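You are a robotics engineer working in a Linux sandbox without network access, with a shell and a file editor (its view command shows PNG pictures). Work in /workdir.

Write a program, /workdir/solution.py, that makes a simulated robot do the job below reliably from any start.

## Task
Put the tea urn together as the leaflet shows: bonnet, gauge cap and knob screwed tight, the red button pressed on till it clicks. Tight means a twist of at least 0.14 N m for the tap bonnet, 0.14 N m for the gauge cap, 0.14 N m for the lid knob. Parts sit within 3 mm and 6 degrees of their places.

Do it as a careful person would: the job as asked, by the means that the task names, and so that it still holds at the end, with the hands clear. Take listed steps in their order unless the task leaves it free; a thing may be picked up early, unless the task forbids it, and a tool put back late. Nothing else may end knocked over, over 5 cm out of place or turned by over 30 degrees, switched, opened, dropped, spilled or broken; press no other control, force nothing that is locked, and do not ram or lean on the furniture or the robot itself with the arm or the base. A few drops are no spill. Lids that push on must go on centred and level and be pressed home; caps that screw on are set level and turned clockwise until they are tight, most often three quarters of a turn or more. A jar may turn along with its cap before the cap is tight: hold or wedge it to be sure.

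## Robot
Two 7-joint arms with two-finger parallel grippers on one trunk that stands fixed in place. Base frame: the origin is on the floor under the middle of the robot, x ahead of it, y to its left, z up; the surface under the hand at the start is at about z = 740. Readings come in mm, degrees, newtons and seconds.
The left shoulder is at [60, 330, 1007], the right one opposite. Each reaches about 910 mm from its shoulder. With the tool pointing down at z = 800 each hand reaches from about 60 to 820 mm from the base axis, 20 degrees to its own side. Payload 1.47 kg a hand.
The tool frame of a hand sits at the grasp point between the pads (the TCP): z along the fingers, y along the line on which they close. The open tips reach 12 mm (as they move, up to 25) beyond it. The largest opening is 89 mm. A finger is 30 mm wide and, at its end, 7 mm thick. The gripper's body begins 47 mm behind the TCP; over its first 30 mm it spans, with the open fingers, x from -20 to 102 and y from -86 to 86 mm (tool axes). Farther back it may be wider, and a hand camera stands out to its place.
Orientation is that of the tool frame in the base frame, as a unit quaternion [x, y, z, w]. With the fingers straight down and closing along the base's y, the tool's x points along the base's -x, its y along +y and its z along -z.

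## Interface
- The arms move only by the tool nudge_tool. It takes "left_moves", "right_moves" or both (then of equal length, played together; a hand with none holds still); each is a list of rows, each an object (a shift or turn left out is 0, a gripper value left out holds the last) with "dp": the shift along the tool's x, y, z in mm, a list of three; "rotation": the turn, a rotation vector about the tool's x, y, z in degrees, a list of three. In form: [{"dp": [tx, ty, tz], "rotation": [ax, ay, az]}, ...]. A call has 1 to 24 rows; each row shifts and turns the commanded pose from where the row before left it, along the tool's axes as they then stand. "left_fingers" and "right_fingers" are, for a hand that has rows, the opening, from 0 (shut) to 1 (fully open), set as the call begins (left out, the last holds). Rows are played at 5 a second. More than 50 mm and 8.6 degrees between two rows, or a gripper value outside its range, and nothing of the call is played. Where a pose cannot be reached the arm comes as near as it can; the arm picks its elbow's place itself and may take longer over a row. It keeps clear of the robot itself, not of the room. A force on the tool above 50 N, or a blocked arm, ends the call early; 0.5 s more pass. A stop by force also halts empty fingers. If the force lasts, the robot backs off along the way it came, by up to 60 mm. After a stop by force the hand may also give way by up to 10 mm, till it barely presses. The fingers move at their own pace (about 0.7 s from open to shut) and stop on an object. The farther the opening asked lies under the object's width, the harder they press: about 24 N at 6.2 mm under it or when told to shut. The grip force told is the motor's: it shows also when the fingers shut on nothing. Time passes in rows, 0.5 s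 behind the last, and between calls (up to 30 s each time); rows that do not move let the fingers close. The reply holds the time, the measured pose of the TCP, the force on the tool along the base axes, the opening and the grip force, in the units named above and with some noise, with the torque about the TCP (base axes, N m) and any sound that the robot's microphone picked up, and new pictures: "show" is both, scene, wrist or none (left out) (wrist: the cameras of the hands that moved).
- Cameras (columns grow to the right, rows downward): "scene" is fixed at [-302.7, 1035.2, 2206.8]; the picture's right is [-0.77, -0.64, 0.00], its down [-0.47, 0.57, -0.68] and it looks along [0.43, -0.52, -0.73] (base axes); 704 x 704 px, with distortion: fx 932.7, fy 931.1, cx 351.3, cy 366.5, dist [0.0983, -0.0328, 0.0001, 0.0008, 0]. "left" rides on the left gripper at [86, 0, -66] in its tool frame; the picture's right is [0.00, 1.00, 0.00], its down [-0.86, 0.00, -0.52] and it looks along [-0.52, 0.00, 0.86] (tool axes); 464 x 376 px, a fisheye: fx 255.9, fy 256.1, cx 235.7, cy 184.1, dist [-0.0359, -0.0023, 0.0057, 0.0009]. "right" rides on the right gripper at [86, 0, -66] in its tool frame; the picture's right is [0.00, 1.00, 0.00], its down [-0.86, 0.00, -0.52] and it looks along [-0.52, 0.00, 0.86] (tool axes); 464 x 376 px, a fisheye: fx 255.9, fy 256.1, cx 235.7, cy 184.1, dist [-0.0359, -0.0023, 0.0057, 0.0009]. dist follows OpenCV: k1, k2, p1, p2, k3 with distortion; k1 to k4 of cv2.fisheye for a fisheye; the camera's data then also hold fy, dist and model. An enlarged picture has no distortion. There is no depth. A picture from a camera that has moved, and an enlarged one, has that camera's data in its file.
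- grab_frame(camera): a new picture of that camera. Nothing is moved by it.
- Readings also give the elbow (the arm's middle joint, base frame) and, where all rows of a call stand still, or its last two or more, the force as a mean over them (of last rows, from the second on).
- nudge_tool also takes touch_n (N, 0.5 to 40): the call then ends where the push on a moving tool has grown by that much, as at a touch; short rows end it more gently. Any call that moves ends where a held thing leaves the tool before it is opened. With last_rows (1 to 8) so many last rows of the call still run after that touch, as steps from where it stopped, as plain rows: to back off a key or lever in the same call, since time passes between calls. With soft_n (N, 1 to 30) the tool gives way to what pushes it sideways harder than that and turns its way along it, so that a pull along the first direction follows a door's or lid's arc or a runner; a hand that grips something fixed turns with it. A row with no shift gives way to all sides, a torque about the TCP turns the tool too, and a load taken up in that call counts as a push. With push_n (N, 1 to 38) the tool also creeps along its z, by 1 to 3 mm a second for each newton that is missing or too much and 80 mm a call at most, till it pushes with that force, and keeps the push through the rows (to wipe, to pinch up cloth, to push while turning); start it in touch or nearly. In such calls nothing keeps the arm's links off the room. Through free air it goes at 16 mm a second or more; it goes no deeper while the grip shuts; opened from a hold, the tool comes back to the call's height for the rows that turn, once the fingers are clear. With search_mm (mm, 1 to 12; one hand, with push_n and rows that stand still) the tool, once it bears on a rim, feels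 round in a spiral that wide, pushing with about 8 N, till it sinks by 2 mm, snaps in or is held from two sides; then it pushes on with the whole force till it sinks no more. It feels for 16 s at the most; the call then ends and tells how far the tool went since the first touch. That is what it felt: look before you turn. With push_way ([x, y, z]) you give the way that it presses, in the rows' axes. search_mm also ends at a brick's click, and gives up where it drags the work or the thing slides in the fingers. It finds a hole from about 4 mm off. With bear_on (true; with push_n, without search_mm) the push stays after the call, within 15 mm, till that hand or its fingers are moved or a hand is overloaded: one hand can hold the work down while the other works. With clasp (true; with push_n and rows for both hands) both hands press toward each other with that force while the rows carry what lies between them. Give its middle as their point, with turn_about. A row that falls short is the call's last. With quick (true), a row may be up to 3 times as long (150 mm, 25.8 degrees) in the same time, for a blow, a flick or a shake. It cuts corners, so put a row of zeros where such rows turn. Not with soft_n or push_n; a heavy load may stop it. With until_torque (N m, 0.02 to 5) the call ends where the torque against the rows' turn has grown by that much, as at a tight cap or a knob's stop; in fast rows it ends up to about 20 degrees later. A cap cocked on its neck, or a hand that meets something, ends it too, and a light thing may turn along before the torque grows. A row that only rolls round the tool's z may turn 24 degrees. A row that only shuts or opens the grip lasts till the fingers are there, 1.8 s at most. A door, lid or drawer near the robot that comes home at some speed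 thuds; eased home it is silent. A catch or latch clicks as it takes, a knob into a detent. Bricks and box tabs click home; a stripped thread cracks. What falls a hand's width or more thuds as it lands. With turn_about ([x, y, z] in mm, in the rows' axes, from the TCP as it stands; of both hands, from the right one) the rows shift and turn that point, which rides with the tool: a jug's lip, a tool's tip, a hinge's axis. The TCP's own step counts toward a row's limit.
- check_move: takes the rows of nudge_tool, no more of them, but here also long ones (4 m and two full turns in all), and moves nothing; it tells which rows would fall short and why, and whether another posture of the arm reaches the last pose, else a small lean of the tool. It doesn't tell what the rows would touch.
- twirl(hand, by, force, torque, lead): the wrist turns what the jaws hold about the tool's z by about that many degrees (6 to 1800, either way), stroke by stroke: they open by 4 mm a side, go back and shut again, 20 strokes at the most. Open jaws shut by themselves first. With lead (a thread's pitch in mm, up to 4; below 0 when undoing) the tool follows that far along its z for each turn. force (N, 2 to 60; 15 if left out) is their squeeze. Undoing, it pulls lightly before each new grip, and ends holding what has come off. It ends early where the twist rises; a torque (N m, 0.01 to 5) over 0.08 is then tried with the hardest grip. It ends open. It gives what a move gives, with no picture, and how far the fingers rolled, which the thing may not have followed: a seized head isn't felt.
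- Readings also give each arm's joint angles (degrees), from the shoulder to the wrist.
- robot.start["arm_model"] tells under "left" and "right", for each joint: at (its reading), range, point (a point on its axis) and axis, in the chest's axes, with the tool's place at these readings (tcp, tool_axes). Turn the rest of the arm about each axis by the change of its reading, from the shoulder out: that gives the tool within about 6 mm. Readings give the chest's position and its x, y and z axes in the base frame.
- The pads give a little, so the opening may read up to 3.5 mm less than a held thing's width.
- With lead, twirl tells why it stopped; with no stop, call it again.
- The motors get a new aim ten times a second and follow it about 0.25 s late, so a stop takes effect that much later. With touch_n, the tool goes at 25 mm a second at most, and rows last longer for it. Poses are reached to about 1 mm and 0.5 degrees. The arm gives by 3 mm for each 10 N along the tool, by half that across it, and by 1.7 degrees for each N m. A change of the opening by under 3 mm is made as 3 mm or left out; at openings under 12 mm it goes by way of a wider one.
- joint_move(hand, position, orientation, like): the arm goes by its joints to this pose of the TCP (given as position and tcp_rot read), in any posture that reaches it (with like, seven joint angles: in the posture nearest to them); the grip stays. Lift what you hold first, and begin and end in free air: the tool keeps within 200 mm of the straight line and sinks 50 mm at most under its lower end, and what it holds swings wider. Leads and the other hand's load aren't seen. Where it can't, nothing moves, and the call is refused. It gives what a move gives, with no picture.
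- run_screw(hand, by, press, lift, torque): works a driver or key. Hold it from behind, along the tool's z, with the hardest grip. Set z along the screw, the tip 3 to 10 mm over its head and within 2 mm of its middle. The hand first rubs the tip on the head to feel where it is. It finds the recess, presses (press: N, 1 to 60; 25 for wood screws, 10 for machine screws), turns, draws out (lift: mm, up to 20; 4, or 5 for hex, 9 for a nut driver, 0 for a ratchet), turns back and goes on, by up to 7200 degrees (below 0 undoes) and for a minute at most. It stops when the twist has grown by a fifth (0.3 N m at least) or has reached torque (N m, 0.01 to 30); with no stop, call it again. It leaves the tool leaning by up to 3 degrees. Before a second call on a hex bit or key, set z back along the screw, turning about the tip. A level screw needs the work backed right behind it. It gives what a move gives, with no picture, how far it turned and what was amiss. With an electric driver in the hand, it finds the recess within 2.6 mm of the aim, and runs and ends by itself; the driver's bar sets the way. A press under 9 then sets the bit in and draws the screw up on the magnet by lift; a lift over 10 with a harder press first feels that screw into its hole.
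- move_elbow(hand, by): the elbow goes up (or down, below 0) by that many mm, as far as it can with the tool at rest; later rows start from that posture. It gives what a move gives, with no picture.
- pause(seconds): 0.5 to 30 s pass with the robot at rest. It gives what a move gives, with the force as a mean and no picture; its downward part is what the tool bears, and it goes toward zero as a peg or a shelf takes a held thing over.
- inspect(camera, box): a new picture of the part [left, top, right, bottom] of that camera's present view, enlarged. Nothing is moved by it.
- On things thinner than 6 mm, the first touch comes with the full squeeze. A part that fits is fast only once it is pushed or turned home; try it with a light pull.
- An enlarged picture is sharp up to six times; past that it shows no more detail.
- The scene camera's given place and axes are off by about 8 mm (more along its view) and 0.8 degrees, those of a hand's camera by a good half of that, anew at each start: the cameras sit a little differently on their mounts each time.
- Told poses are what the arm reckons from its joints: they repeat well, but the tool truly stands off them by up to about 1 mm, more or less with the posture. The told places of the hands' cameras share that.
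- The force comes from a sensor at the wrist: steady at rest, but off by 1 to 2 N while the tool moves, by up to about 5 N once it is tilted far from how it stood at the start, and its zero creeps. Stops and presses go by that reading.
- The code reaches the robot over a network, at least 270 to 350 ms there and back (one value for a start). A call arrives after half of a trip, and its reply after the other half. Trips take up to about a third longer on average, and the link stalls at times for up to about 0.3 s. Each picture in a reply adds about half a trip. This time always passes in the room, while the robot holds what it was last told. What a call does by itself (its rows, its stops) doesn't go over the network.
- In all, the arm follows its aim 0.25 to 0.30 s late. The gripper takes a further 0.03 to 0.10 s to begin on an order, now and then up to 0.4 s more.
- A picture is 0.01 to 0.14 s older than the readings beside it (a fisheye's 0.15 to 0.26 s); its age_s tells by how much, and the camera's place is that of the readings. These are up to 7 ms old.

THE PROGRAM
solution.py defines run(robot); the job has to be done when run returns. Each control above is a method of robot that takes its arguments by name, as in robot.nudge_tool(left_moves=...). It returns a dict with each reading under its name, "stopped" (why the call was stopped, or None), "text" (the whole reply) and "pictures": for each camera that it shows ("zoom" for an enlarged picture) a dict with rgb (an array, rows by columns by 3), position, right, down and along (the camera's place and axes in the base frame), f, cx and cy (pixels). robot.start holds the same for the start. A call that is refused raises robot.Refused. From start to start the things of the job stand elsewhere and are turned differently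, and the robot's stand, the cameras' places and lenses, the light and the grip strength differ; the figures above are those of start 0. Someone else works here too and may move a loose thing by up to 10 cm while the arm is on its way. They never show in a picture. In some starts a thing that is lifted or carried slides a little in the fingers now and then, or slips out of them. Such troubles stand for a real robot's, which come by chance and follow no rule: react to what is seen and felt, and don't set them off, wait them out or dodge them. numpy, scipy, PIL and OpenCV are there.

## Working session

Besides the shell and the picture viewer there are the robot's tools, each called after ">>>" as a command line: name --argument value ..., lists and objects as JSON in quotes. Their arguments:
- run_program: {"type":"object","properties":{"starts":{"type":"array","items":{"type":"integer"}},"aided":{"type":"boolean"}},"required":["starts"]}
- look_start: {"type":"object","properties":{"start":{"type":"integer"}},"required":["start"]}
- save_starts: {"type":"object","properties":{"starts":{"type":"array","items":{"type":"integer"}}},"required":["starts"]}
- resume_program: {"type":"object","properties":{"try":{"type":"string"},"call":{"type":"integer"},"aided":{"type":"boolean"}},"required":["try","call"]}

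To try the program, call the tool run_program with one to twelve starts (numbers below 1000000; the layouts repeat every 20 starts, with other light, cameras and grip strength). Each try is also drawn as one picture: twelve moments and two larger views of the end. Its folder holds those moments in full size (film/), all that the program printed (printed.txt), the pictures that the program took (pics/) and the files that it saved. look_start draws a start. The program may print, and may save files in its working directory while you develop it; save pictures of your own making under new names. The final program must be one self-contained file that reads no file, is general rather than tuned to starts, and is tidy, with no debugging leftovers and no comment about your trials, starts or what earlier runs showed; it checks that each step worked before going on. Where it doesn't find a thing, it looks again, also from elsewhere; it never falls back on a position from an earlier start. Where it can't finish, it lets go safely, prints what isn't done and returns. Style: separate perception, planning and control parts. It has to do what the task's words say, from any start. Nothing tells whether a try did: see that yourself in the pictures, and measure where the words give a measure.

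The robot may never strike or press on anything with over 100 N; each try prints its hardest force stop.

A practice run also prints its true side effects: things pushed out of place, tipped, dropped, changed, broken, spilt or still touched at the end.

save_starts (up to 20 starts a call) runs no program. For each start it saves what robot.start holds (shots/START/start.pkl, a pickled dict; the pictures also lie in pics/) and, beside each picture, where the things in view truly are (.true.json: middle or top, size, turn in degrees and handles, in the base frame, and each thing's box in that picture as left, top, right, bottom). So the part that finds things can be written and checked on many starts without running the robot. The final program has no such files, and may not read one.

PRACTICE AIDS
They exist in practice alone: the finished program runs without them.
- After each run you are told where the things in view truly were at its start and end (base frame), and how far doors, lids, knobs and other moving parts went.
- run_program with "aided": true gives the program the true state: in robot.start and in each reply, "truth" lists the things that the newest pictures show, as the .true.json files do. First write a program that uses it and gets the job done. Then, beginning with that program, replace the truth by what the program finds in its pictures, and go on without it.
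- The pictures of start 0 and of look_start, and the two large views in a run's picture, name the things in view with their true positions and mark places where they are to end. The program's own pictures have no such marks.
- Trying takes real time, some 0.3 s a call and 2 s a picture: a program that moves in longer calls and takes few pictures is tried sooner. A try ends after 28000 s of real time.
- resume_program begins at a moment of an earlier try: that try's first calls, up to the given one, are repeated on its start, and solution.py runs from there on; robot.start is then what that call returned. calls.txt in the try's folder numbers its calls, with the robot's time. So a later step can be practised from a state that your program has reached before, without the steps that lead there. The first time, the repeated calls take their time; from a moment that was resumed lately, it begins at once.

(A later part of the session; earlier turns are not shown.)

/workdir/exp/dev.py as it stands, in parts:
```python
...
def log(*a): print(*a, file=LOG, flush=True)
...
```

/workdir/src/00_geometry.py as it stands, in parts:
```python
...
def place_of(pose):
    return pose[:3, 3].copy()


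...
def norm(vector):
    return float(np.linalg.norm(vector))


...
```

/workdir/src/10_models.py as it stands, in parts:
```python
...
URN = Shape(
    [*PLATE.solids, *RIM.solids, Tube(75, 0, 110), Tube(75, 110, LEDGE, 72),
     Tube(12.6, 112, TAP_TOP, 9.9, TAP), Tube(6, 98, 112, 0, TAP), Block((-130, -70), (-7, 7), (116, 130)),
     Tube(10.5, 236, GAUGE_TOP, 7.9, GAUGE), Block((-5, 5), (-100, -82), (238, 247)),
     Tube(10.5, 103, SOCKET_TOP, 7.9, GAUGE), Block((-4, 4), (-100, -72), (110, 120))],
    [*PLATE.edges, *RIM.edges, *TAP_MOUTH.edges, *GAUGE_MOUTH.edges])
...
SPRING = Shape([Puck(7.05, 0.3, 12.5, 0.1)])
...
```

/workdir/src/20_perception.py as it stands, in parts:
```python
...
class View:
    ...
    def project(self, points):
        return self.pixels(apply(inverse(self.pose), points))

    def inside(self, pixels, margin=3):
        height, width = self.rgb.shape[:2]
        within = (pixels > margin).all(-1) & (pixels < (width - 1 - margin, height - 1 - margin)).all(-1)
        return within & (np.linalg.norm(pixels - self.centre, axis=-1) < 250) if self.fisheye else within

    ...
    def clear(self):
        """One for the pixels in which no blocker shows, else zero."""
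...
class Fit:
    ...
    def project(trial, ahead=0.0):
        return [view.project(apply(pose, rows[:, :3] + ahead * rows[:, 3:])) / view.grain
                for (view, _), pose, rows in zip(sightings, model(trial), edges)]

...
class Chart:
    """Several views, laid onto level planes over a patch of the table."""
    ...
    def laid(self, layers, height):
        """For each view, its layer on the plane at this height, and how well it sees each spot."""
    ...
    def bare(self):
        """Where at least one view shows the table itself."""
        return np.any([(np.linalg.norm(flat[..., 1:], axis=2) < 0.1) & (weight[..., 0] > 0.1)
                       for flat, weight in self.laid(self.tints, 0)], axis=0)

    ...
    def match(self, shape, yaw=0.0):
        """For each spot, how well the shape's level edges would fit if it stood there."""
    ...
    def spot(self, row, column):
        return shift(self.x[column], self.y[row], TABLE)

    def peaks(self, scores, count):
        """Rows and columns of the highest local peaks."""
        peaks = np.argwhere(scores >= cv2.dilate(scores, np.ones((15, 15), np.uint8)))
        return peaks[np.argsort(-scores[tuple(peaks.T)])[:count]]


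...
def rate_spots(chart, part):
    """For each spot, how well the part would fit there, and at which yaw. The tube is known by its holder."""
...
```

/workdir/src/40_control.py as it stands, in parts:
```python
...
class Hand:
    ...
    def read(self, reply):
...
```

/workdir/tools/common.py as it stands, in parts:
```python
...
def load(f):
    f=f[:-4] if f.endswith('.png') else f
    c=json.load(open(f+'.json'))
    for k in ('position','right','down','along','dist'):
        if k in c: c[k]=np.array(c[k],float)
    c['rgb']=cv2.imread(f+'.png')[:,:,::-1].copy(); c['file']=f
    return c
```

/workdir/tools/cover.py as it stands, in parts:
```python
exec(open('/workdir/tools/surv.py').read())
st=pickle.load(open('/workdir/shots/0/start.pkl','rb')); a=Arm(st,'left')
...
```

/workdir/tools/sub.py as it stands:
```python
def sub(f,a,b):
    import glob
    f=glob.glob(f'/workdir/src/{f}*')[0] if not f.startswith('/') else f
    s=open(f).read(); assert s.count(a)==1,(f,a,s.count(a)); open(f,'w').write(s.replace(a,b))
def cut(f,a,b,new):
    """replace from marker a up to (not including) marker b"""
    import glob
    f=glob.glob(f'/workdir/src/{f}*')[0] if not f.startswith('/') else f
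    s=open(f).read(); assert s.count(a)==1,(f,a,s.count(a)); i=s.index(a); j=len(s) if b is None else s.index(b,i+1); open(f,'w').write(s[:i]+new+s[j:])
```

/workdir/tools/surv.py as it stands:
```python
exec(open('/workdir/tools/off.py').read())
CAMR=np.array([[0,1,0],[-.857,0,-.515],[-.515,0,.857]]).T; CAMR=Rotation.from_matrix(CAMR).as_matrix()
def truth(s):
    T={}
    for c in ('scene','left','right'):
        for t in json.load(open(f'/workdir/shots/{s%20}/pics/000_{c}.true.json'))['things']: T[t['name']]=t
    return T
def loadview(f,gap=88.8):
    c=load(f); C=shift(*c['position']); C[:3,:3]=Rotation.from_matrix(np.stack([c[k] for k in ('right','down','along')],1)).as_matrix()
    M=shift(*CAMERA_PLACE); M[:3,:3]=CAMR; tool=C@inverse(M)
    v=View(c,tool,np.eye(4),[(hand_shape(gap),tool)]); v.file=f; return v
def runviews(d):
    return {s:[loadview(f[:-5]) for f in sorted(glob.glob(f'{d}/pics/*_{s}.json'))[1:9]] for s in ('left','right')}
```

>>> run_program --starts '[1,3,4,5,6,7,8,9,10,11]'

```text
start 1: the program ran to its end; ended at 89 s after 57 calls; force stops 0; side effects: none; picture: runs/017_start1/film.png
truly, at the start (base frame, mm): drip pan middle [708.0, 409.0, 750.0], turned -175.0 degrees; drip grid middle [528.0, 411.0, 753.0], turned 29.0 degrees; tap plunger middle [419.0, 355.0, 763.0], turned -136.0 degrees; tap spring middle [695.0, -381.0, 746.0], turned 123.0 degrees; gauge tube middle [821.0, -487.0, 822.0], turned -72.0 degrees; pump stem middle [696.0, 209.0, 801.0], turned 16.0 degrees; leaf basket middle [578.0, 107.0, 762.0], turned 89.0 degrees; white filter disc middle [579.0, 292.0, 756.0], turned 165.0 degrees; water spreader middle [418.0, 168.0, 748.0], turned 88.0 degrees; sealing ring middle [461.0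, -520.0, 745.0], turned 73.0 degrees; urn lid middle [504.0, -319.0, 759.0], turned -178.0 degrees; tap bonnet middle [629.0, -296.0, 748.0], turned 48.0 degrees; red tap button middle [362.0, -262.0, 747.0], turned 75.0 degrees; gauge cap middle [650.0, -536.0, 754.0], turned 151.0 degrees; lid knob middle [386.0, -201.0, 751.0], turned 89.0 degrees; tea urn middle [560.0, -68.0, 868.0], turned -90.0 degrees
truly, at the end (base frame, mm): drip pan middle [708.0, 409.0, 750.0], turned -175.0 degrees; drip grid middle [528.0, 411.0, 753.0], turned 29.0 degrees; tap plunger middle [419.0, 355.0, 763.0], turned -136.0 degrees; tap spring middle [695.0, -381.0, 746.0], turned 123.0 degrees; gauge tube middle [821.0, -487.0, 822.0], turned -72.0 degrees; pump stem middle [696.0, 209.0, 801.0], turned 16.0 degrees; leaf basket middle [578.0, 107.0, 762.0], turned 89.0 degrees; white filter disc middle [579.0, 292.0, 756.0], turned 165.0 degrees; water spreader middle [418.0, 168.0, 748.0], turned 88.0 degrees; sealing ring middle [461.0, -520.0, 745.0], turned 73.0 degrees; urn lid middle [504.0, -319.0, 759.0], turned -178.0 degrees; tap bonnet middle [629.0, -296.0, 748.0], turned 48.0 degrees; red tap button middle [362.0, -262.0, 747.0], turned 75.0 degrees; gauge cap middle [650.0, -536.0, 754.0], turned 151.0 degrees; lid knob middle [386.0, -201.0, 751.0], turned 89.0 degrees; tea urn middle [560.0, -68.0, 868.0], turned -90.0 degrees
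FAILED

start 3: the program ran to its end; ended at 93 s after 56 calls; force stops 0; side effects: none; picture: runs/017_start3/film.png
truly, at the start (base frame, mm): drip pan middle [376.0, 411.0, 750.0], turned 70.0 degrees; drip grid middle [365.0, 41.0, 753.0], turned -93.0 degrees; tap plunger middle [467.0, 24.0, 763.0], turned 117.0 degrees; tap spring middle [749.0, -278.0, 746.0], turned 109.0 degrees; gauge tube middle [676.0, -486.0, 822.0], turned -102.0 degrees; pump stem middle [703.0, -201.0, 801.0], turned -23.0 degrees; leaf basket middle [613.0, 71.0, 762.0], turned -94.0 degrees; white filter disc middle [415.0, 253.0, 756.0], turned 86.0 degrees; water spreader middle [566.0, 247.0, 748.0], turned 71.0 degrees; sealing ring middle [449.0, -558.0, 745.0], turned -92.0 degrees; urn lid middle [475.0, -340.0, 759.0], turned -86.0 degrees; tap bonnet middle [352.0, -345.0, 748.0], turned 128.0 degrees; red tap button middle [630.0, -415.0, 747.0], turned 96.0 degrees; gauge cap middle [674.0, -333.0, 754.0], turned 124.0 degrees; lid knob middle [734.0, -609.0, 751.0], turned -111.0 degrees; tea urn middle [510.0, -118.0, 868.0], turned -90.0 degrees
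truly, at the end (base frame, mm): drip pan middle [376.0, 411.0, 750.0], turned 70.0 degrees; drip grid middle [365.0, 41.0, 753.0], turned -93.0 degrees; tap plunger middle [467.0, 24.0, 763.0], turned 117.0 degrees; tap spring middle [749.0, -278.0, 746.0], turned 109.0 degrees; gauge tube middle [676.0, -486.0, 822.0], turned -102.0 degrees; pump stem middle [703.0, -201.0, 801.0], turned -23.0 degrees; leaf basket middle [613.0, 71.0, 762.0], turned -94.0 degrees; white filter disc middle [415.0, 253.0, 756.0], turned 86.0 degrees; water spreader middle [566.0, 247.0, 748.0], turned 71.0 degrees; sealing ring middle [449.0, -558.0, 745.0], turned -92.0 degrees; urn lid middle [475.0, -340.0, 759.0], turned -86.0 degrees; tap bonnet middle [352.0, -345.0, 748.0], turned 128.0 degrees; red tap button middle [630.0, -415.0, 747.0], turned 96.0 degrees; gauge cap middle [674.0, -333.0, 754.0], turned 124.0 degrees; lid knob middle [734.0, -609.0, 751.0], turned -111.0 degrees; tea urn middle [510.0, -118.0, 868.0], turned -90.0 degrees
FAILED

start 4: the program ran to its end; ended at 123 s after 65 calls; force stops 0; side effects: none; picture: runs/017_start4/film.png
truly, at the start (base frame, mm): drip pan middle [535.0, 420.0, 750.0], turned -94.0 degrees; drip grid middle [535.0, 511.0, 753.0], turned -51.0 degrees; tap plunger middle [245.0, 148.0, 763.0], turned -160.0 degrees; tap spring middle [508.0, -418.0, 746.0], turned 137.0 degrees; gauge tube middle [564.0, -474.0, 822.0], turned -94.0 degrees; pump stem middle [606.0, 285.0, 801.0], turned 154.0 degrees; leaf basket middle [525.0, 175.0, 762.0], turned -90.0 degrees; white filter disc middle [390.0, 423.0, 756.0], turned 134.0 degrees; water spreader middle [337.0, 193.0, 748.0], turned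 -82.0 degrees; sealing ring middle [335.0, -485.0, 745.0], turned -96.0 degrees; urn lid middle [420.0, -282.0, 759.0], turned -93.0 degrees; tap bonnet middle [246.0, -288.0, 748.0], turned -18.0 degrees; red tap button middle [542.0, -295.0, 747.0], turned 149.0 degrees; gauge cap middle [667.0, -303.0, 754.0], turned -156.0 degrees; lid knob middle [591.0, -177.0, 751.0], turned -97.0 degrees; tea urn middle [410.0, -18.0, 868.0], turned -90.0 degrees
truly, at the end (base frame, mm): drip pan middle [535.0, 420.0, 750.0], turned -94.0 degrees; drip grid middle [535.0, 511.0, 753.0], turned -51.0 degrees; tap plunger middle [245.0, 148.0, 763.0], turned -160.0 degrees; tap spring middle [508.0, -418.0, 746.0], turned 137.0 degrees; gauge tube middle [564.0, -474.0, 822.0], turned -94.0 degrees; pump stem middle [606.0, 285.0, 801.0], turned 154.0 degrees; leaf basket middle [525.0, 175.0, 762.0], turned -90.0 degrees; white filter disc middle [390.0, 423.0, 756.0], turned 134.0 degrees; water spreader middle [337.0, 193.0, 748.0], turned -82.0 degrees; sealing ring middle [335.0, -485.0, 745.0], turned -96.0 degrees; urn lid middle [420.0, -282.0, 759.0], turned -93.0 degrees; tap bonnet middle [246.0, -288.0, 748.0], turned -18.0 degrees; red tap button middle [542.0, -295.0, 747.0], turned 149.0 degrees; gauge cap middle [667.0, -303.0, 754.0], turned -156.0 degrees; lid knob middle [591.0, -177.0, 751.0], turned -97.0 degrees; empty tier middle [385.0, -660.0, 765.0], turned -90.0 degrees

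start 5: the program ran to its end; ended at 124 s after 66 calls; force stops 0; side effects: none; picture: runs/017_start5/film.png
truly, at the start (base frame, mm): drip pan middle [553.0, 449.0, 750.0], turned -17.0 degrees; drip grid middle [448.0, 489.0, 753.0], turned -117.0 degrees; tap plunger middle [602.0, 306.0, 763.0], turned 150.0 degrees; tap spring middle [241.0, -64.0, 746.0], turned 102.0 degrees; gauge tube middle [556.0, -339.0, 822.0], turned -117.0 degrees; pump stem middle [439.0, 375.0, 801.0], turned -138.0 degrees; leaf basket middle [533.0, 212.0, 762.0], turned -95.0 degrees; white filter disc middle [295.0, 397.0, 756.0], turned 35.0 degrees; water spreader middle [372.0, 218.0, 748.0], turned -85.0 degrees; sealing ring middle [294.0, -419.0, 745.0], turned 92.0 degrees; urn lid middle [353.0, -211.0, 759.0], turned -68.0 degrees; tap bonnet middle [722.0, -72.0, 748.0], turned 29.0 degrees; red tap button middle [607.0, 106.0, 747.0], turned -15.0 degrees; gauge cap middle [479.0, -371.0, 754.0], turned -128.0 degrees; lid knob middle [428.0, -429.0, 751.0], turned 5.0 degrees; tea urn middle [410.0, 32.0, 868.0], turned -90.0 degrees
truly, at the end (base frame, mm): drip pan middle [553.0, 449.0, 750.0], turned -17.0 degrees; drip grid middle [448.0, 489.0, 753.0], turned -117.0 degrees; tap plunger middle [602.0, 306.0, 763.0], turned 150.0 degrees; tap spring middle [241.0, -64.0, 746.0], turned 102.0 degrees; gauge tube middle [556.0, -339.0, 822.0], turned -117.0 degrees; pump stem middle [439.0, 375.0, 801.0], turned -138.0 degrees; leaf basket middle [533.0, 212.0, 762.0], turned -95.0 degrees; white filter disc middle [295.0, 397.0, 756.0], turned 35.0 degrees; water spreader middle [372.0, 218.0, 748.0], turned -85.0 degrees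; sealing ring middle [294.0, -419.0, 745.0], turned 92.0 degrees; urn lid middle [353.0, -211.0, 759.0], turned -68.0 degrees; tap bonnet middle [722.0, -72.0, 748.0], turned 29.0 degrees; red tap button middle [607.0, 106.0, 747.0], turned -15.0 degrees; gauge cap middle [479.0, -371.0, 754.0], turned -128.0 degrees; lid knob middle [428.0, -429.0, 751.0], turned 5.0 degrees; empty tier middle [385.0, -610.0, 765.0], turned -90.0 degrees

start 6: the program ran to its end; ended at 126 s after 66 calls; force stops 0; side effects: none; picture: runs/017_start6/film.png
truly, at the start (base frame, mm): drip pan middle [561.0, 425.0, 750.0], turned 25.0 degrees; drip grid middle [448.0, 396.0, 753.0], turned -86.0 degrees; tap plunger middle [497.0, 225.0, 763.0], turned 141.0 degrees; tap spring middle [629.0, -70.0, 746.0], turned 115.0 degrees; gauge tube middle [718.0, -414.0, 822.0], turned -66.0 degrees; pump stem middle [590.0, 277.0, 801.0], turned -35.0 degrees; leaf basket middle [572.0, 119.0, 762.0], turned -88.0 degrees; white filter disc middle [352.0, 276.0, 756.0], turned -63.0 degrees; water spreader middle [421.0, 129.0, 748.0], turned -91.0 degrees; sealing ring middle [452.0, -497.0, 745.0], turned 90.0 degrees; urn lid middle [458.0, -306.0, 759.0], turned -79.0 degrees; tap bonnet middle [284.0, -169.0, 748.0], turned 143.0 degrees; red tap button middle [614.0, -373.0, 747.0], turned 162.0 degrees; gauge cap middle [325.0, -345.0, 754.0], turned 176.0 degrees; lid knob middle [630.0, -500.0, 751.0], turned 107.0 degrees; tea urn middle [460.0, -68.0, 868.0], turned -90.0 degrees
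truly, at the end (base frame, mm): drip pan middle [561.0, 425.0, 750.0], turned 25.0 degrees; drip grid middle [448.0, 396.0, 753.0], turned -86.0 degrees; tap plunger middle [497.0, 225.0, 763.0], turned 141.0 degrees; tap spring middle [629.0, -70.0, 746.0], turned 115.0 degrees; gauge tube middle [718.0, -414.0, 822.0], turned -66.0 degrees; pump stem middle [590.0, 277.0, 801.0], turned -35.0 degrees; leaf basket middle [572.0, 119.0, 762.0], turned -88.0 degrees; white filter disc middle [352.0, 276.0, 756.0], turned -63.0 degrees; water spreader middle [421.0, 129.0, 748.0], turned -91.0 degrees; sealing ring middle [452.0, -497.0, 745.0], turned 90.0 degrees; urn lid middle [458.0, -306.0, 759.0], turned -79.0 degrees; tap bonnet middle [284.0, -169.0, 748.0], turned 143.0 degrees; red tap button middle [614.0, -373.0, 747.0], turned 162.0 degrees; gauge cap middle [325.0, -345.0, 754.0], turned 176.0 degrees; lid knob middle [630.0, -500.0, 751.0], turned 107.0 degrees; empty tier middle [435.0, -710.0, 765.0], turned -90.0 degrees

start 7: the program ran to its end; ended at 126 s after 66 calls; force stops 0; side effects: none; picture: runs/017_start7/film.png
truly, at the start (base frame, mm): drip pan middle [315.0, 408.0, 750.0], turned 162.0 degrees; drip grid middle [313.0, 253.0, 753.0], turned -5.0 degrees; tap plunger middle [228.0, 104.0, 763.0], turned -159.0 degrees; tap spring middle [201.0, -162.0, 746.0], turned 90.0 degrees; gauge tube middle [673.0, -446.0, 822.0], turned -84.0 degrees; pump stem middle [544.0, 324.0, 801.0], turned -176.0 degrees; leaf basket middle [671.0, -103.0, 762.0], turned -13.0 degrees; white filter disc middle [417.0, 321.0, 756.0], turned -90.0 degrees; water spreader middle [456.0, 132.0, 748.0], turned 23.0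 degrees; sealing ring middle [325.0, -507.0, 745.0], turned 169.0 degrees; urn lid middle [340.0, -290.0, 759.0], turned -98.0 degrees; tap bonnet middle [286.0, 80.0, 748.0], turned 136.0 degrees; red tap button middle [588.0, -230.0, 747.0], turned -7.0 degrees; gauge cap middle [541.0, -209.0, 754.0], turned -114.0 degrees; lid knob middle [550.0, -321.0, 751.0], turned 72.0 degrees; tea urn middle [410.0, -68.0, 868.0], turned -90.0 degrees
truly, at the end (base frame, mm): drip pan middle [315.0, 408.0, 750.0], turned 162.0 degrees; drip grid middle [313.0, 253.0, 753.0], turned -5.0 degrees; tap plunger middle [228.0, 104.0, 763.0], turned -159.0 degrees; tap spring middle [201.0, -162.0, 746.0], turned 90.0 degrees; gauge tube middle [673.0, -446.0, 822.0], turned -84.0 degrees; pump stem middle [544.0, 324.0, 801.0], turned -176.0 degrees; leaf basket middle [671.0, -103.0, 762.0], turned -13.0 degrees; white filter disc middle [417.0, 321.0, 756.0], turned -90.0 degrees; water spreader middle [456.0, 132.0, 748.0], turned 23.0 degrees; sealing ring middle [325.0, -507.0, 745.0], turned 169.0 degrees; urn lid middle [340.0, -290.0, 759.0], turned -98.0 degrees; tap bonnet middle [286.0, 80.0, 748.0], turned 136.0 degrees; red tap button middle [588.0, -230.0, 747.0], turned -7.0 degrees; gauge cap middle [541.0, -209.0, 754.0], turned -114.0 degrees; lid knob middle [550.0, -321.0, 751.0], turned 72.0 degrees; empty tier middle [385.0, -710.0, 765.0], turned -90.0 degrees

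start 8: the program ran to its end; ended at 127 s after 66 calls; force stops 0; side effects: none; picture: runs/017_start8/film.png
truly, at the start (base frame, mm): drip pan middle [614.0, 453.0, 750.0], turned 1.0 degrees; drip grid middle [412.0, 581.0, 753.0], turned -108.0 degrees; tap plunger middle [268.0, 227.0, 763.0], turned 1.0 degrees; tap spring middle [227.0, 35.0, 746.0], turned -55.0 degrees; gauge tube middle [564.0, -198.0, 822.0], turned -82.0 degrees; pump stem middle [607.0, 48.0, 801.0], turned -16.0 degrees; leaf basket middle [411.0, 263.0, 762.0], turned -84.0 degrees; white filter disc middle [325.0, 430.0, 756.0], turned -143.0 degrees; water spreader middle [504.0, 410.0, 748.0], turned 81.0 degrees; sealing ring middle [302.0, -369.0, 745.0], turned 5.0 degrees; urn lid middle [366.0, -139.0, 759.0], turned -85.0 degrees; tap bonnet middle [487.0, -114.0, 748.0], turned 93.0 degrees; red tap button middle [246.0, -147.0, 747.0], turned 138.0 degrees; gauge cap middle [632.0, -356.0, 754.0], turned -77.0 degrees; lid knob middle [508.0, -341.0, 751.0], turned -108.0 degrees; tea urn middle [410.0, 82.0, 868.0], turned -90.0 degrees
truly, at the end (base frame, mm): drip pan middle [614.0, 453.0, 750.0], turned 1.0 degrees; drip grid middle [412.0, 581.0, 753.0], turned -108.0 degrees; tap plunger middle [268.0, 227.0, 763.0], turned 1.0 degrees; gauge tube middle [564.0, -198.0, 822.0], turned -82.0 degrees; pump stem middle [607.0, 48.0, 801.0], turned -16.0 degrees; leaf basket middle [411.0, 263.0, 762.0], turned -84.0 degrees; white filter disc middle [325.0, 430.0, 756.0], turned -143.0 degrees; water spreader middle [504.0, 410.0, 748.0], turned 81.0 degrees; sealing ring middle [302.0, -369.0, 745.0], turned 5.0 degrees; urn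 lid middle [366.0, -139.0, 759.0], turned -85.0 degrees; tap bonnet middle [487.0, -114.0, 748.0], turned 93.0 degrees; red tap button middle [246.0, -147.0, 747.0], turned 138.0 degrees; gauge cap middle [632.0, -356.0, 754.0], turned -77.0 degrees; lid knob middle [508.0, -341.0, 751.0], turned -108.0 degrees; empty tier middle [385.0, -560.0, 765.0], turned -90.0 degrees; green chutney pot middle [483.0, -465.0, 753.0], turned -90.0 degrees

start 9: the program ran to its end; ended at 127 s after 65 calls; force stops 0; side effects: none; picture: runs/017_start9/film.png
truly, at the start (base frame, mm): drip pan middle [566.0, 450.0, 750.0], turned -86.0 degrees; drip grid middle [256.0, 266.0, 753.0], turned 160.0 degrees; tap plunger middle [275.0, 176.0, 763.0], turned -60.0 degrees; tap spring middle [518.0, -217.0, 746.0], turned 147.0 degrees; gauge tube middle [581.0, -417.0, 822.0], turned -98.0 degrees; pump stem middle [369.0, 497.0, 801.0], turned -99.0 degrees; leaf basket middle [589.0, 234.0, 762.0], turned -94.0 degrees; white filter disc middle [437.0, 345.0, 756.0], turned 154.0 degrees; water spreader middle [399.0, 176.0, 748.0], turned -94.0 degrees; sealing ring middle [339.0, -479.0, 745.0], turned -10.0 degrees; urn lid middle [365.0, -243.0, 759.0], turned -62.0 degrees; tap bonnet middle [236.0, 117.0, 748.0], turned 74.0 degrees; red tap button middle [643.0, -32.0, 747.0], turned 64.0 degrees; gauge cap middle [630.0, -495.0, 754.0], turned 140.0 degrees; lid knob middle [697.0, -222.0, 751.0], turned -154.0 degrees; tea urn middle [410.0, -18.0, 868.0], turned -90.0 degrees
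truly, at the end (base frame, mm): drip pan middle [566.0, 450.0, 750.0], turned -86.0 degrees; drip grid middle [256.0, 266.0, 753.0], turned 160.0 degrees; tap plunger middle [275.0, 176.0, 763.0], turned -60.0 degrees; tap spring middle [518.0, -217.0, 746.0], turned 147.0 degrees; gauge tube middle [581.0, -417.0, 822.0], turned -98.0 degrees; pump stem middle [369.0, 497.0, 801.0], turned -99.0 degrees; leaf basket middle [589.0, 234.0, 762.0], turned -94.0 degrees; white filter disc middle [437.0, 345.0, 756.0], turned 154.0 degrees; water spreader middle [399.0, 176.0, 748.0], turned -94.0 degrees; sealing ring middle [339.0, -479.0, 745.0], turned -10.0 degrees; urn lid middle [365.0, -243.0, 759.0], turned -62.0 degrees; tap bonnet middle [236.0, 117.0, 748.0], turned 74.0 degrees; red tap button middle [643.0, -32.0, 747.0], turned 64.0 degrees; gauge cap middle [630.0, -495.0, 754.0], turned 140.0 degrees; lid knob middle [697.0, -222.0, 751.0], turned -154.0 degrees; empty tier middle [385.0, -660.0, 765.0], turned -90.0 degrees

start 10: the program ran to its end; ended at 132 s after 66 calls; force stops 0; side effects: none; picture: runs/017_start10/film.png
truly, at the start (base frame, mm): drip pan middle [533.0, 567.0, 750.0], turned 132.0 degrees; drip grid middle [389.0, 538.0, 753.0], turned 89.0 degrees; tap plunger middle [359.0, 458.0, 763.0], turned -97.0 degrees; tap spring middle [636.0, 73.0, 746.0], turned 123.0 degrees; gauge tube middle [648.0, -274.0, 822.0], turned -95.0 degrees; pump stem middle [612.0, 426.0, 801.0], turned -84.0 degrees; leaf basket middle [573.0, 284.0, 762.0], turned 7.0 degrees; white filter disc middle [265.0, 358.0, 756.0], turned 156.0 degrees; water spreader middle [410.0, 313.0, 748.0], turned -89.0 degrees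; sealing ring middle [345.0, -372.0, 745.0], turned -88.0 degrees; urn lid middle [377.0, -143.0, 759.0], turned -80.0 degrees; tap bonnet middle [232.0, 113.0, 748.0], turned 138.0 degrees; red tap button middle [514.0, -271.0, 747.0], turned -27.0 degrees; gauge cap middle [670.0, -143.0, 754.0], turned 170.0 degrees; lid knob middle [703.0, -347.0, 751.0], turned -149.0 degrees; tea urn middle [410.0, 82.0, 868.0], turned -90.0 degrees
truly, at the end (base frame, mm): drip pan middle [533.0, 567.0, 750.0], turned 132.0 degrees; drip grid middle [389.0, 538.0, 753.0], turned 89.0 degrees; tap plunger middle [359.0, 458.0, 763.0], turned -97.0 degrees; tap spring middle [636.0, 73.0, 746.0], turned 123.0 degrees; gauge tube middle [648.0, -274.0, 822.0], turned -95.0 degrees; pump stem middle [612.0, 426.0, 801.0], turned -84.0 degrees; leaf basket middle [573.0, 284.0, 762.0], turned 7.0 degrees; white filter disc middle [265.0, 358.0, 756.0], turned 156.0 degrees; water spreader middle [410.0, 313.0, 748.0], turned -89.0 degrees; sealing ring middle [345.0, -372.0, 745.0], turned -88.0 degrees; urn lid middle [377.0, -143.0, 759.0], turned -80.0 degrees; red tap button middle [514.0, -271.0, 747.0], turned -27.0 degrees; gauge cap middle [670.0, -143.0, 754.0], turned 170.0 degrees; lid knob middle [703.0, -347.0, 751.0], turned -149.0 degrees; empty tier middle [385.0, -560.0, 765.0], turned -90.0 degrees; green chutney pot middle [483.0, -465.0, 753.0], turned -90.0 degrees

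start 11: the program ran to its end; ended at 133 s after 66 calls; force stops 0; side effects: none; picture: runs/017_start11/film.png
truly, at the start (base frame, mm): drip pan middle [650.0, 348.0, 750.0], turned 56.0 degrees; drip grid middle [495.0, 234.0, 753.0], turned -164.0 degrees; tap plunger middle [638.0, -132.0, 763.0], turned -17.0 degrees; tap spring middle [524.0, -494.0, 746.0], turned 39.0 degrees; gauge tube middle [608.0, -481.0, 822.0], turned -91.0 degrees; pump stem middle [508.0, 413.0, 801.0], turned 178.0 degrees; leaf basket middle [633.0, 185.0, 762.0], turned -163.0 degrees; white filter disc middle [323.0, 306.0, 756.0], turned 176.0 degrees; water spreader middle [458.0, 119.0, 748.0], turned -90.0 degrees; sealing ring middle [378.0, -516.0, 745.0], turned 45.0 degrees; urn lid middle [481.0, -279.0, 759.0], turned -95.0 degrees; tap bonnet middle [359.0, -240.0, 748.0], turned -173.0 degrees; red tap button middle [662.0, -328.0, 747.0], turned 44.0 degrees; gauge cap middle [655.0, -220.0, 754.0], turned 87.0 degrees; lid knob middle [741.0, -404.0, 751.0], turned -42.0 degrees; tea urn middle [460.0, -68.0, 868.0], turned -90.0 degrees
truly, at the end (base frame, mm): drip pan middle [650.0, 348.0, 750.0], turned 56.0 degrees; drip grid middle [495.0, 234.0, 753.0], turned -164.0 degrees; tap plunger middle [638.0, -132.0, 763.0], turned -17.0 degrees; tap spring middle [524.0, -494.0, 746.0], turned 39.0 degrees; gauge tube middle [608.0, -481.0, 822.0], turned -91.0 degrees; pump stem middle [508.0, 413.0, 801.0], turned 178.0 degrees; leaf basket middle [633.0, 185.0, 762.0], turned -163.0 degrees; white filter disc middle [323.0, 306.0, 756.0], turned 176.0 degrees; water spreader middle [458.0, 119.0, 748.0], turned -90.0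 degrees; sealing ring middle [378.0, -516.0, 745.0], turned 45.0 degrees; urn lid middle [481.0, -279.0, 759.0], turned -95.0 degrees; tap bonnet middle [359.0, -240.0, 748.0], turned -173.0 degrees; red tap button middle [662.0, -328.0, 747.0], turned 44.0 degrees; gauge cap middle [655.0, -220.0, 754.0], turned 87.0 degrees; lid knob middle [741.0, -404.0, 751.0], turned -42.0 degrees; empty tier middle [435.0, -710.0, 765.0], turned -90.0 degrees
```

```bash
cd /workdir; for d in runs/017*; do echo $d $(stat -c %y $d/log.txt | cut -c12-19); grep -hE '^(cal|Trace|.*Trouble)|REFUSED|STOP' $d/log.txt | cut -c1-200 | tr -s ' '; done
```

```text
runs/017_start1 13:10:58
cal [3.65 2.22 2.61] [-0.19 -0.43 0.08] [609.77 -49.6 740. ] -0.1260374397072391 0.7847213745117188
Traceback (most recent call last):
<run_path>.Trouble: the left hand has no free way
runs/017_start10 13:12:06
cal [ 2.29 -1.78 1.21] [-0.15 0.12 -0.12] [459.77 100.01 740. ] 0.14358415033510852 0.865044116973877
cal [-3.14 1.13 7.02] [-0.42 -0.35 -0.2 ] [459.6 99.72 740. ] -0.08724788439528007 0.831519603729248
runs/017_start11 13:11:54
cal [ 0.26 2.68 -2.32] [-0.25 -0.46 0.17] [509.68 -48.9 740. ] -0.100503565314832 0.8540722727775574
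cal [-3.57 1.22 0.15] [-0.02 0.11 -0.17] [509.79 -50.07 740. ] -0.05238569720066788 0.8449111580848694
runs/017_start3 13:09:54
cal [ 3.61 0.14 -0.74] [-0.17 -0.09 0.11] [ 559.8 -100.68 740. ] -0.23963865859622246 0.847211480140686
Traceback (most recent call last):
<run_path>.Trouble: the left hand has no free way
runs/017_start4 13:12:08
cal [ 2.85 -4.43 0.67] [-0.06 -0.27 -0.37] [460.15 0.66 740. ] 0.1739634104719845 0.8878223299980164
cal [4.37 3.49 4.46] [0.02 0.37 0.55] [460.26 0.3 740. ] 0.060664288503653636 0.7856064438819885
runs/017_start5 13:12:07
cal [-0.67 -0.49 -6.27] [-0.23 0.08 -0.08] [460.12 50.15 740. ] 0.17620714501530843 0.8540805578231812
cal [-2.16 -1.57 4.83] [ 0.03 0.28 -0.02] [459.15 49.79 740. ] -0.218268138585307 0.8400309681892395
runs/017_start6 13:12:01
cal [-0.27 -1.75 8.38] [ 0.2 -0.17 0.72] [510.13 -49.53 740. ] -0.07725777110382365 0.8495661616325378
cal [2.64 1.51 2.79] [-0.11 -0.3 -0.52] [509.96 -50.05 740. ] 0.10985700753531474 0.8253117799758911
runs/017_start7 13:11:06
cal [ 6.07 1.13 -4.54] [-0.22 0.44 0.08] [460.28 -49.82 740. ] -0.1427209252730599 0.8456761240959167
cal [ 1.77 -1.34 -9.81] [-0.68 -0.08 0.56] [460.23 -48.99 740. ] -0.08990830497346758 0.9165310263633728
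runs/017_start8 13:11:22
cal [-2.2 -1.98 -4.4 ] [-0.4 -0.24 0.31] [460.2 100.77 740. ] -0.19062260915557439 0.8499659299850464
cal [-1.07 -1.55 -2.34] [-0.36 0.19 0.17] [459.73 101.76 740. ] 0.040940074091946096 0.8376862406730652
runs/017_start9 13:11:46
cal [ 0.43 -1.68 0.63] [-0.2 -0.51 -0.07] [459.9 -0.27 740. ] -0.20522386802696563 0.8659082651138306
cal [ 0.57 -3.6 0.7 ] [-0.3 0.13 0.44] [459.64 -0.13 740. ] -0.20982535651075757 0.8330876231193542
```

```bash
cd /workdir
cat > tools/fcheck.py <<'E'
import re,sys,glob,json,numpy as np
def truth(d):
    T={}
    for f in sorted(glob.glob(f'/workdir/shots/{int(d.split("start")[-1])%20}/pics/000_*.true.json')):
        for t in json.load(open(f))['things']: T[t['name'].split()[-1]]=t
    return T
for d in sys.argv[1:]:
    T=truth(d)
    for l in open(d+'/log.txt'):
        if l.startswith('found'):
            o=[]
            for x in l[6:].split('|'):
                n,s,a,b=x.split(); e=np.hypot(float(a)-T[n]['centre'][0],float(b)-T[n]['centre'][1]) if n in T else -1
                o.append(n[:4]+s[1:]+('' if 0<=e<4 else '(%.0f)'%e))
            print(d[-7:],' '.join(o))
E
python3 tools/fcheck.py runs/017*; ls runs/017_start4; head -c 600 runs/017_start4/printed.txt
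```

```text
start10 pan.68 grid.50 plun.63 spri.40 bonn.66 butt.68 tube.83 cap.63 stem.59 bask.77 disc.70 spre.63 ring.89 lid.64 knob.58
start11 pan.70 grid.59 plun.49 spri.46 bonn.61 butt.64 tube.80 cap.52 stem.62 bask.78 disc.76 spre.69 ring.80 lid.57 knob.50
_start4 pan.52 grid.48 plun.41 spri.40 bonn.65 butt.73 tube.83 cap.69 stem.58 bask.71 disc.70 spre.58 ring.89 lid.63 knob.69
_start5 pan.80 grid.52 plun.60 spri.51 bonn.71 butt.69 tube.83 cap.54 stem.62 bask.81 disc.73 spre.65 ring.85 lid.64 knob.57
_start6 pan.65 grid.56 plun.63 spri.13(560) bonn.62 butt.67 tube.81 cap.54 stem.64 bask.75 disc.74 spre.70 ring.85 lid.59 knob.60
_start7 pan.73 grid.52 plun.55 spri.46 bonn.71 butt.71 tube.84 cap.62 stem.67 bask.75 disc.75 spre.65 ring.87 lid.62 knob.65
_start8 pan.79 grid.55 plun.57 spri.57 bonn.72 butt.73 tube.80 cap.67 stem.64 bask.79 disc.71 spre.65 ring.91 lid.64 knob.70
_start9 pan.71 grid.51 plun.61 spri.38 bonn.67 butt.68 tube.84 cap.68 stem.63 bask.76 disc.73 spre.65 ring.90 lid.62 knob.68
calls.txt
film
film.png
log.txt
pics
printed.txt
solution.py
state_065_end.b64
```

```bash
cd /workdir; cat >> tools/surv.py <<'E'
import zlib,base64
def state(d): return pickle.loads(zlib.decompress(base64.b64decode(open(sorted(glob.glob(d+'/state_*'))[0]).read())))
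def surveyed(d,n=6):
    st=state(d); V=[]
    for side in ('right','left'):
        for f in sorted(glob.glob(f'{d}/pics/*_{side}.json'))[1:1+n]:
            v=loadview(f[:-5]); v.pose=v.told@st['hands'][side][0]; v.blockers.append((URN,st['urn'])); V.append(v)
    return st,V
E
cat > /tmp/a.py <<'E'
exec(open('/workdir/tools/surv.py').read())
rows=[]
for s in (6,4,9,10):
    st,V=surveyed(f'/workdir/runs/017_start{s}',10); c=np.array(truth(s)['tap spring']['centre'],float); row=[]
    for v in V:
        u=v.project(c)
        if v.inside(u) and v.clear()[int(u[1]),int(u[0])]>=0:
            im=cv2.getRectSubPix(v.rgb,(28,28),tuple(map(float,u))); im=cv2.resize(np.sqrt(im[:,:,::-1]*255.).astype(np.uint8),(112,112),interpolation=cv2.INTER_CUBIC)
            cv2.putText(im,'%d %.0f'%(v.clear()[int(u[1]),int(u[0])],norm(c-place_of(v.pose))),(2,12),0,.4,(0,255,255)); row.append(im)
    row=(row+[row[0]*0]*14)[:14]; rows.append(np.hstack(row))
cv2.imwrite('/tmp/m.png',np.vstack(rows))
E
python3 /tmp/a.py
```

```text
(no output)
```

View /tmp/m.png

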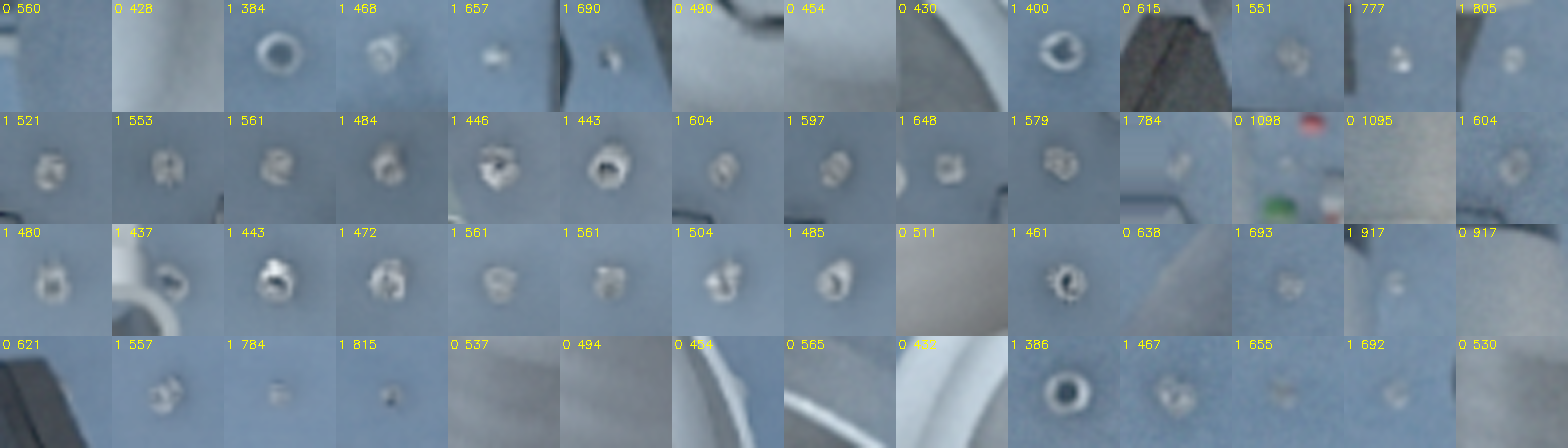

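```bash
cd /workdir; cat > /tmp/a.py <<'E'
exec(open('/workdir/tools/surv.py').read())
ims=[]
for s in (6,9):
    st,V=surveyed(f'/workdir/runs/017_start{s}',6); c=np.array(truth(s)['tap spring']['centre'],float)
    C=Chart(V,c[:2]-45,c[:2]+45,1.5); r,_=rate_spots(C,TAP_SPRING); print(s,c,r.max(),C.spot(*C.peaks(r,1)[0])[:2,3], C.match(SPRING).max())
    row=[]
    for v,(f,w) in zip(V,C.laid([v.image for v in V],12)):
        im=cv2.resize(f[:,:,::-1].clip(0,255).astype(np.uint8),(120,120)); cv2.putText(im,'%.2f n%.1f'%(w[30,30,0],v.noise),(2,12),0,.4,(0,255,255)); row.append(im)
    row.append(cv2.resize(cv2.cvtColor(C.bare.astype(np.uint8)*255,cv2.COLOR_GRAY2BGR),(120,120)))
    ims.append(np.hstack(row))
cv2.imwrite('/tmp/m.png',np.vstack(ims))
E
python3 /tmp/a.py; grep found runs/017_start6/log.txt
```

```text
6 [629. -70. 746.] 0.3192148 [632.  -68.5] 0.3192148
9 [ 518. -217.  746.] 0.38145503 [ 518.  -218.5] 0.38145503
found pan 0.65 564 425 | grid 0.56 448 396 | plunger 0.63 498 226 | spring 0.13 612 -630 | bonnet 0.62 284 -169 | button 0.67 616 -372 | tube 0.81 720 -414 | cap 0.54 326 -344 | stem 0.64 590 276 | basket 0.75 572 119 | disc 0.74 352 276 | spreader 0.70 421 128 | ring 0.85 452 -496 | lid 0.59 458 -306 | knob 0.60 630 -499
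```

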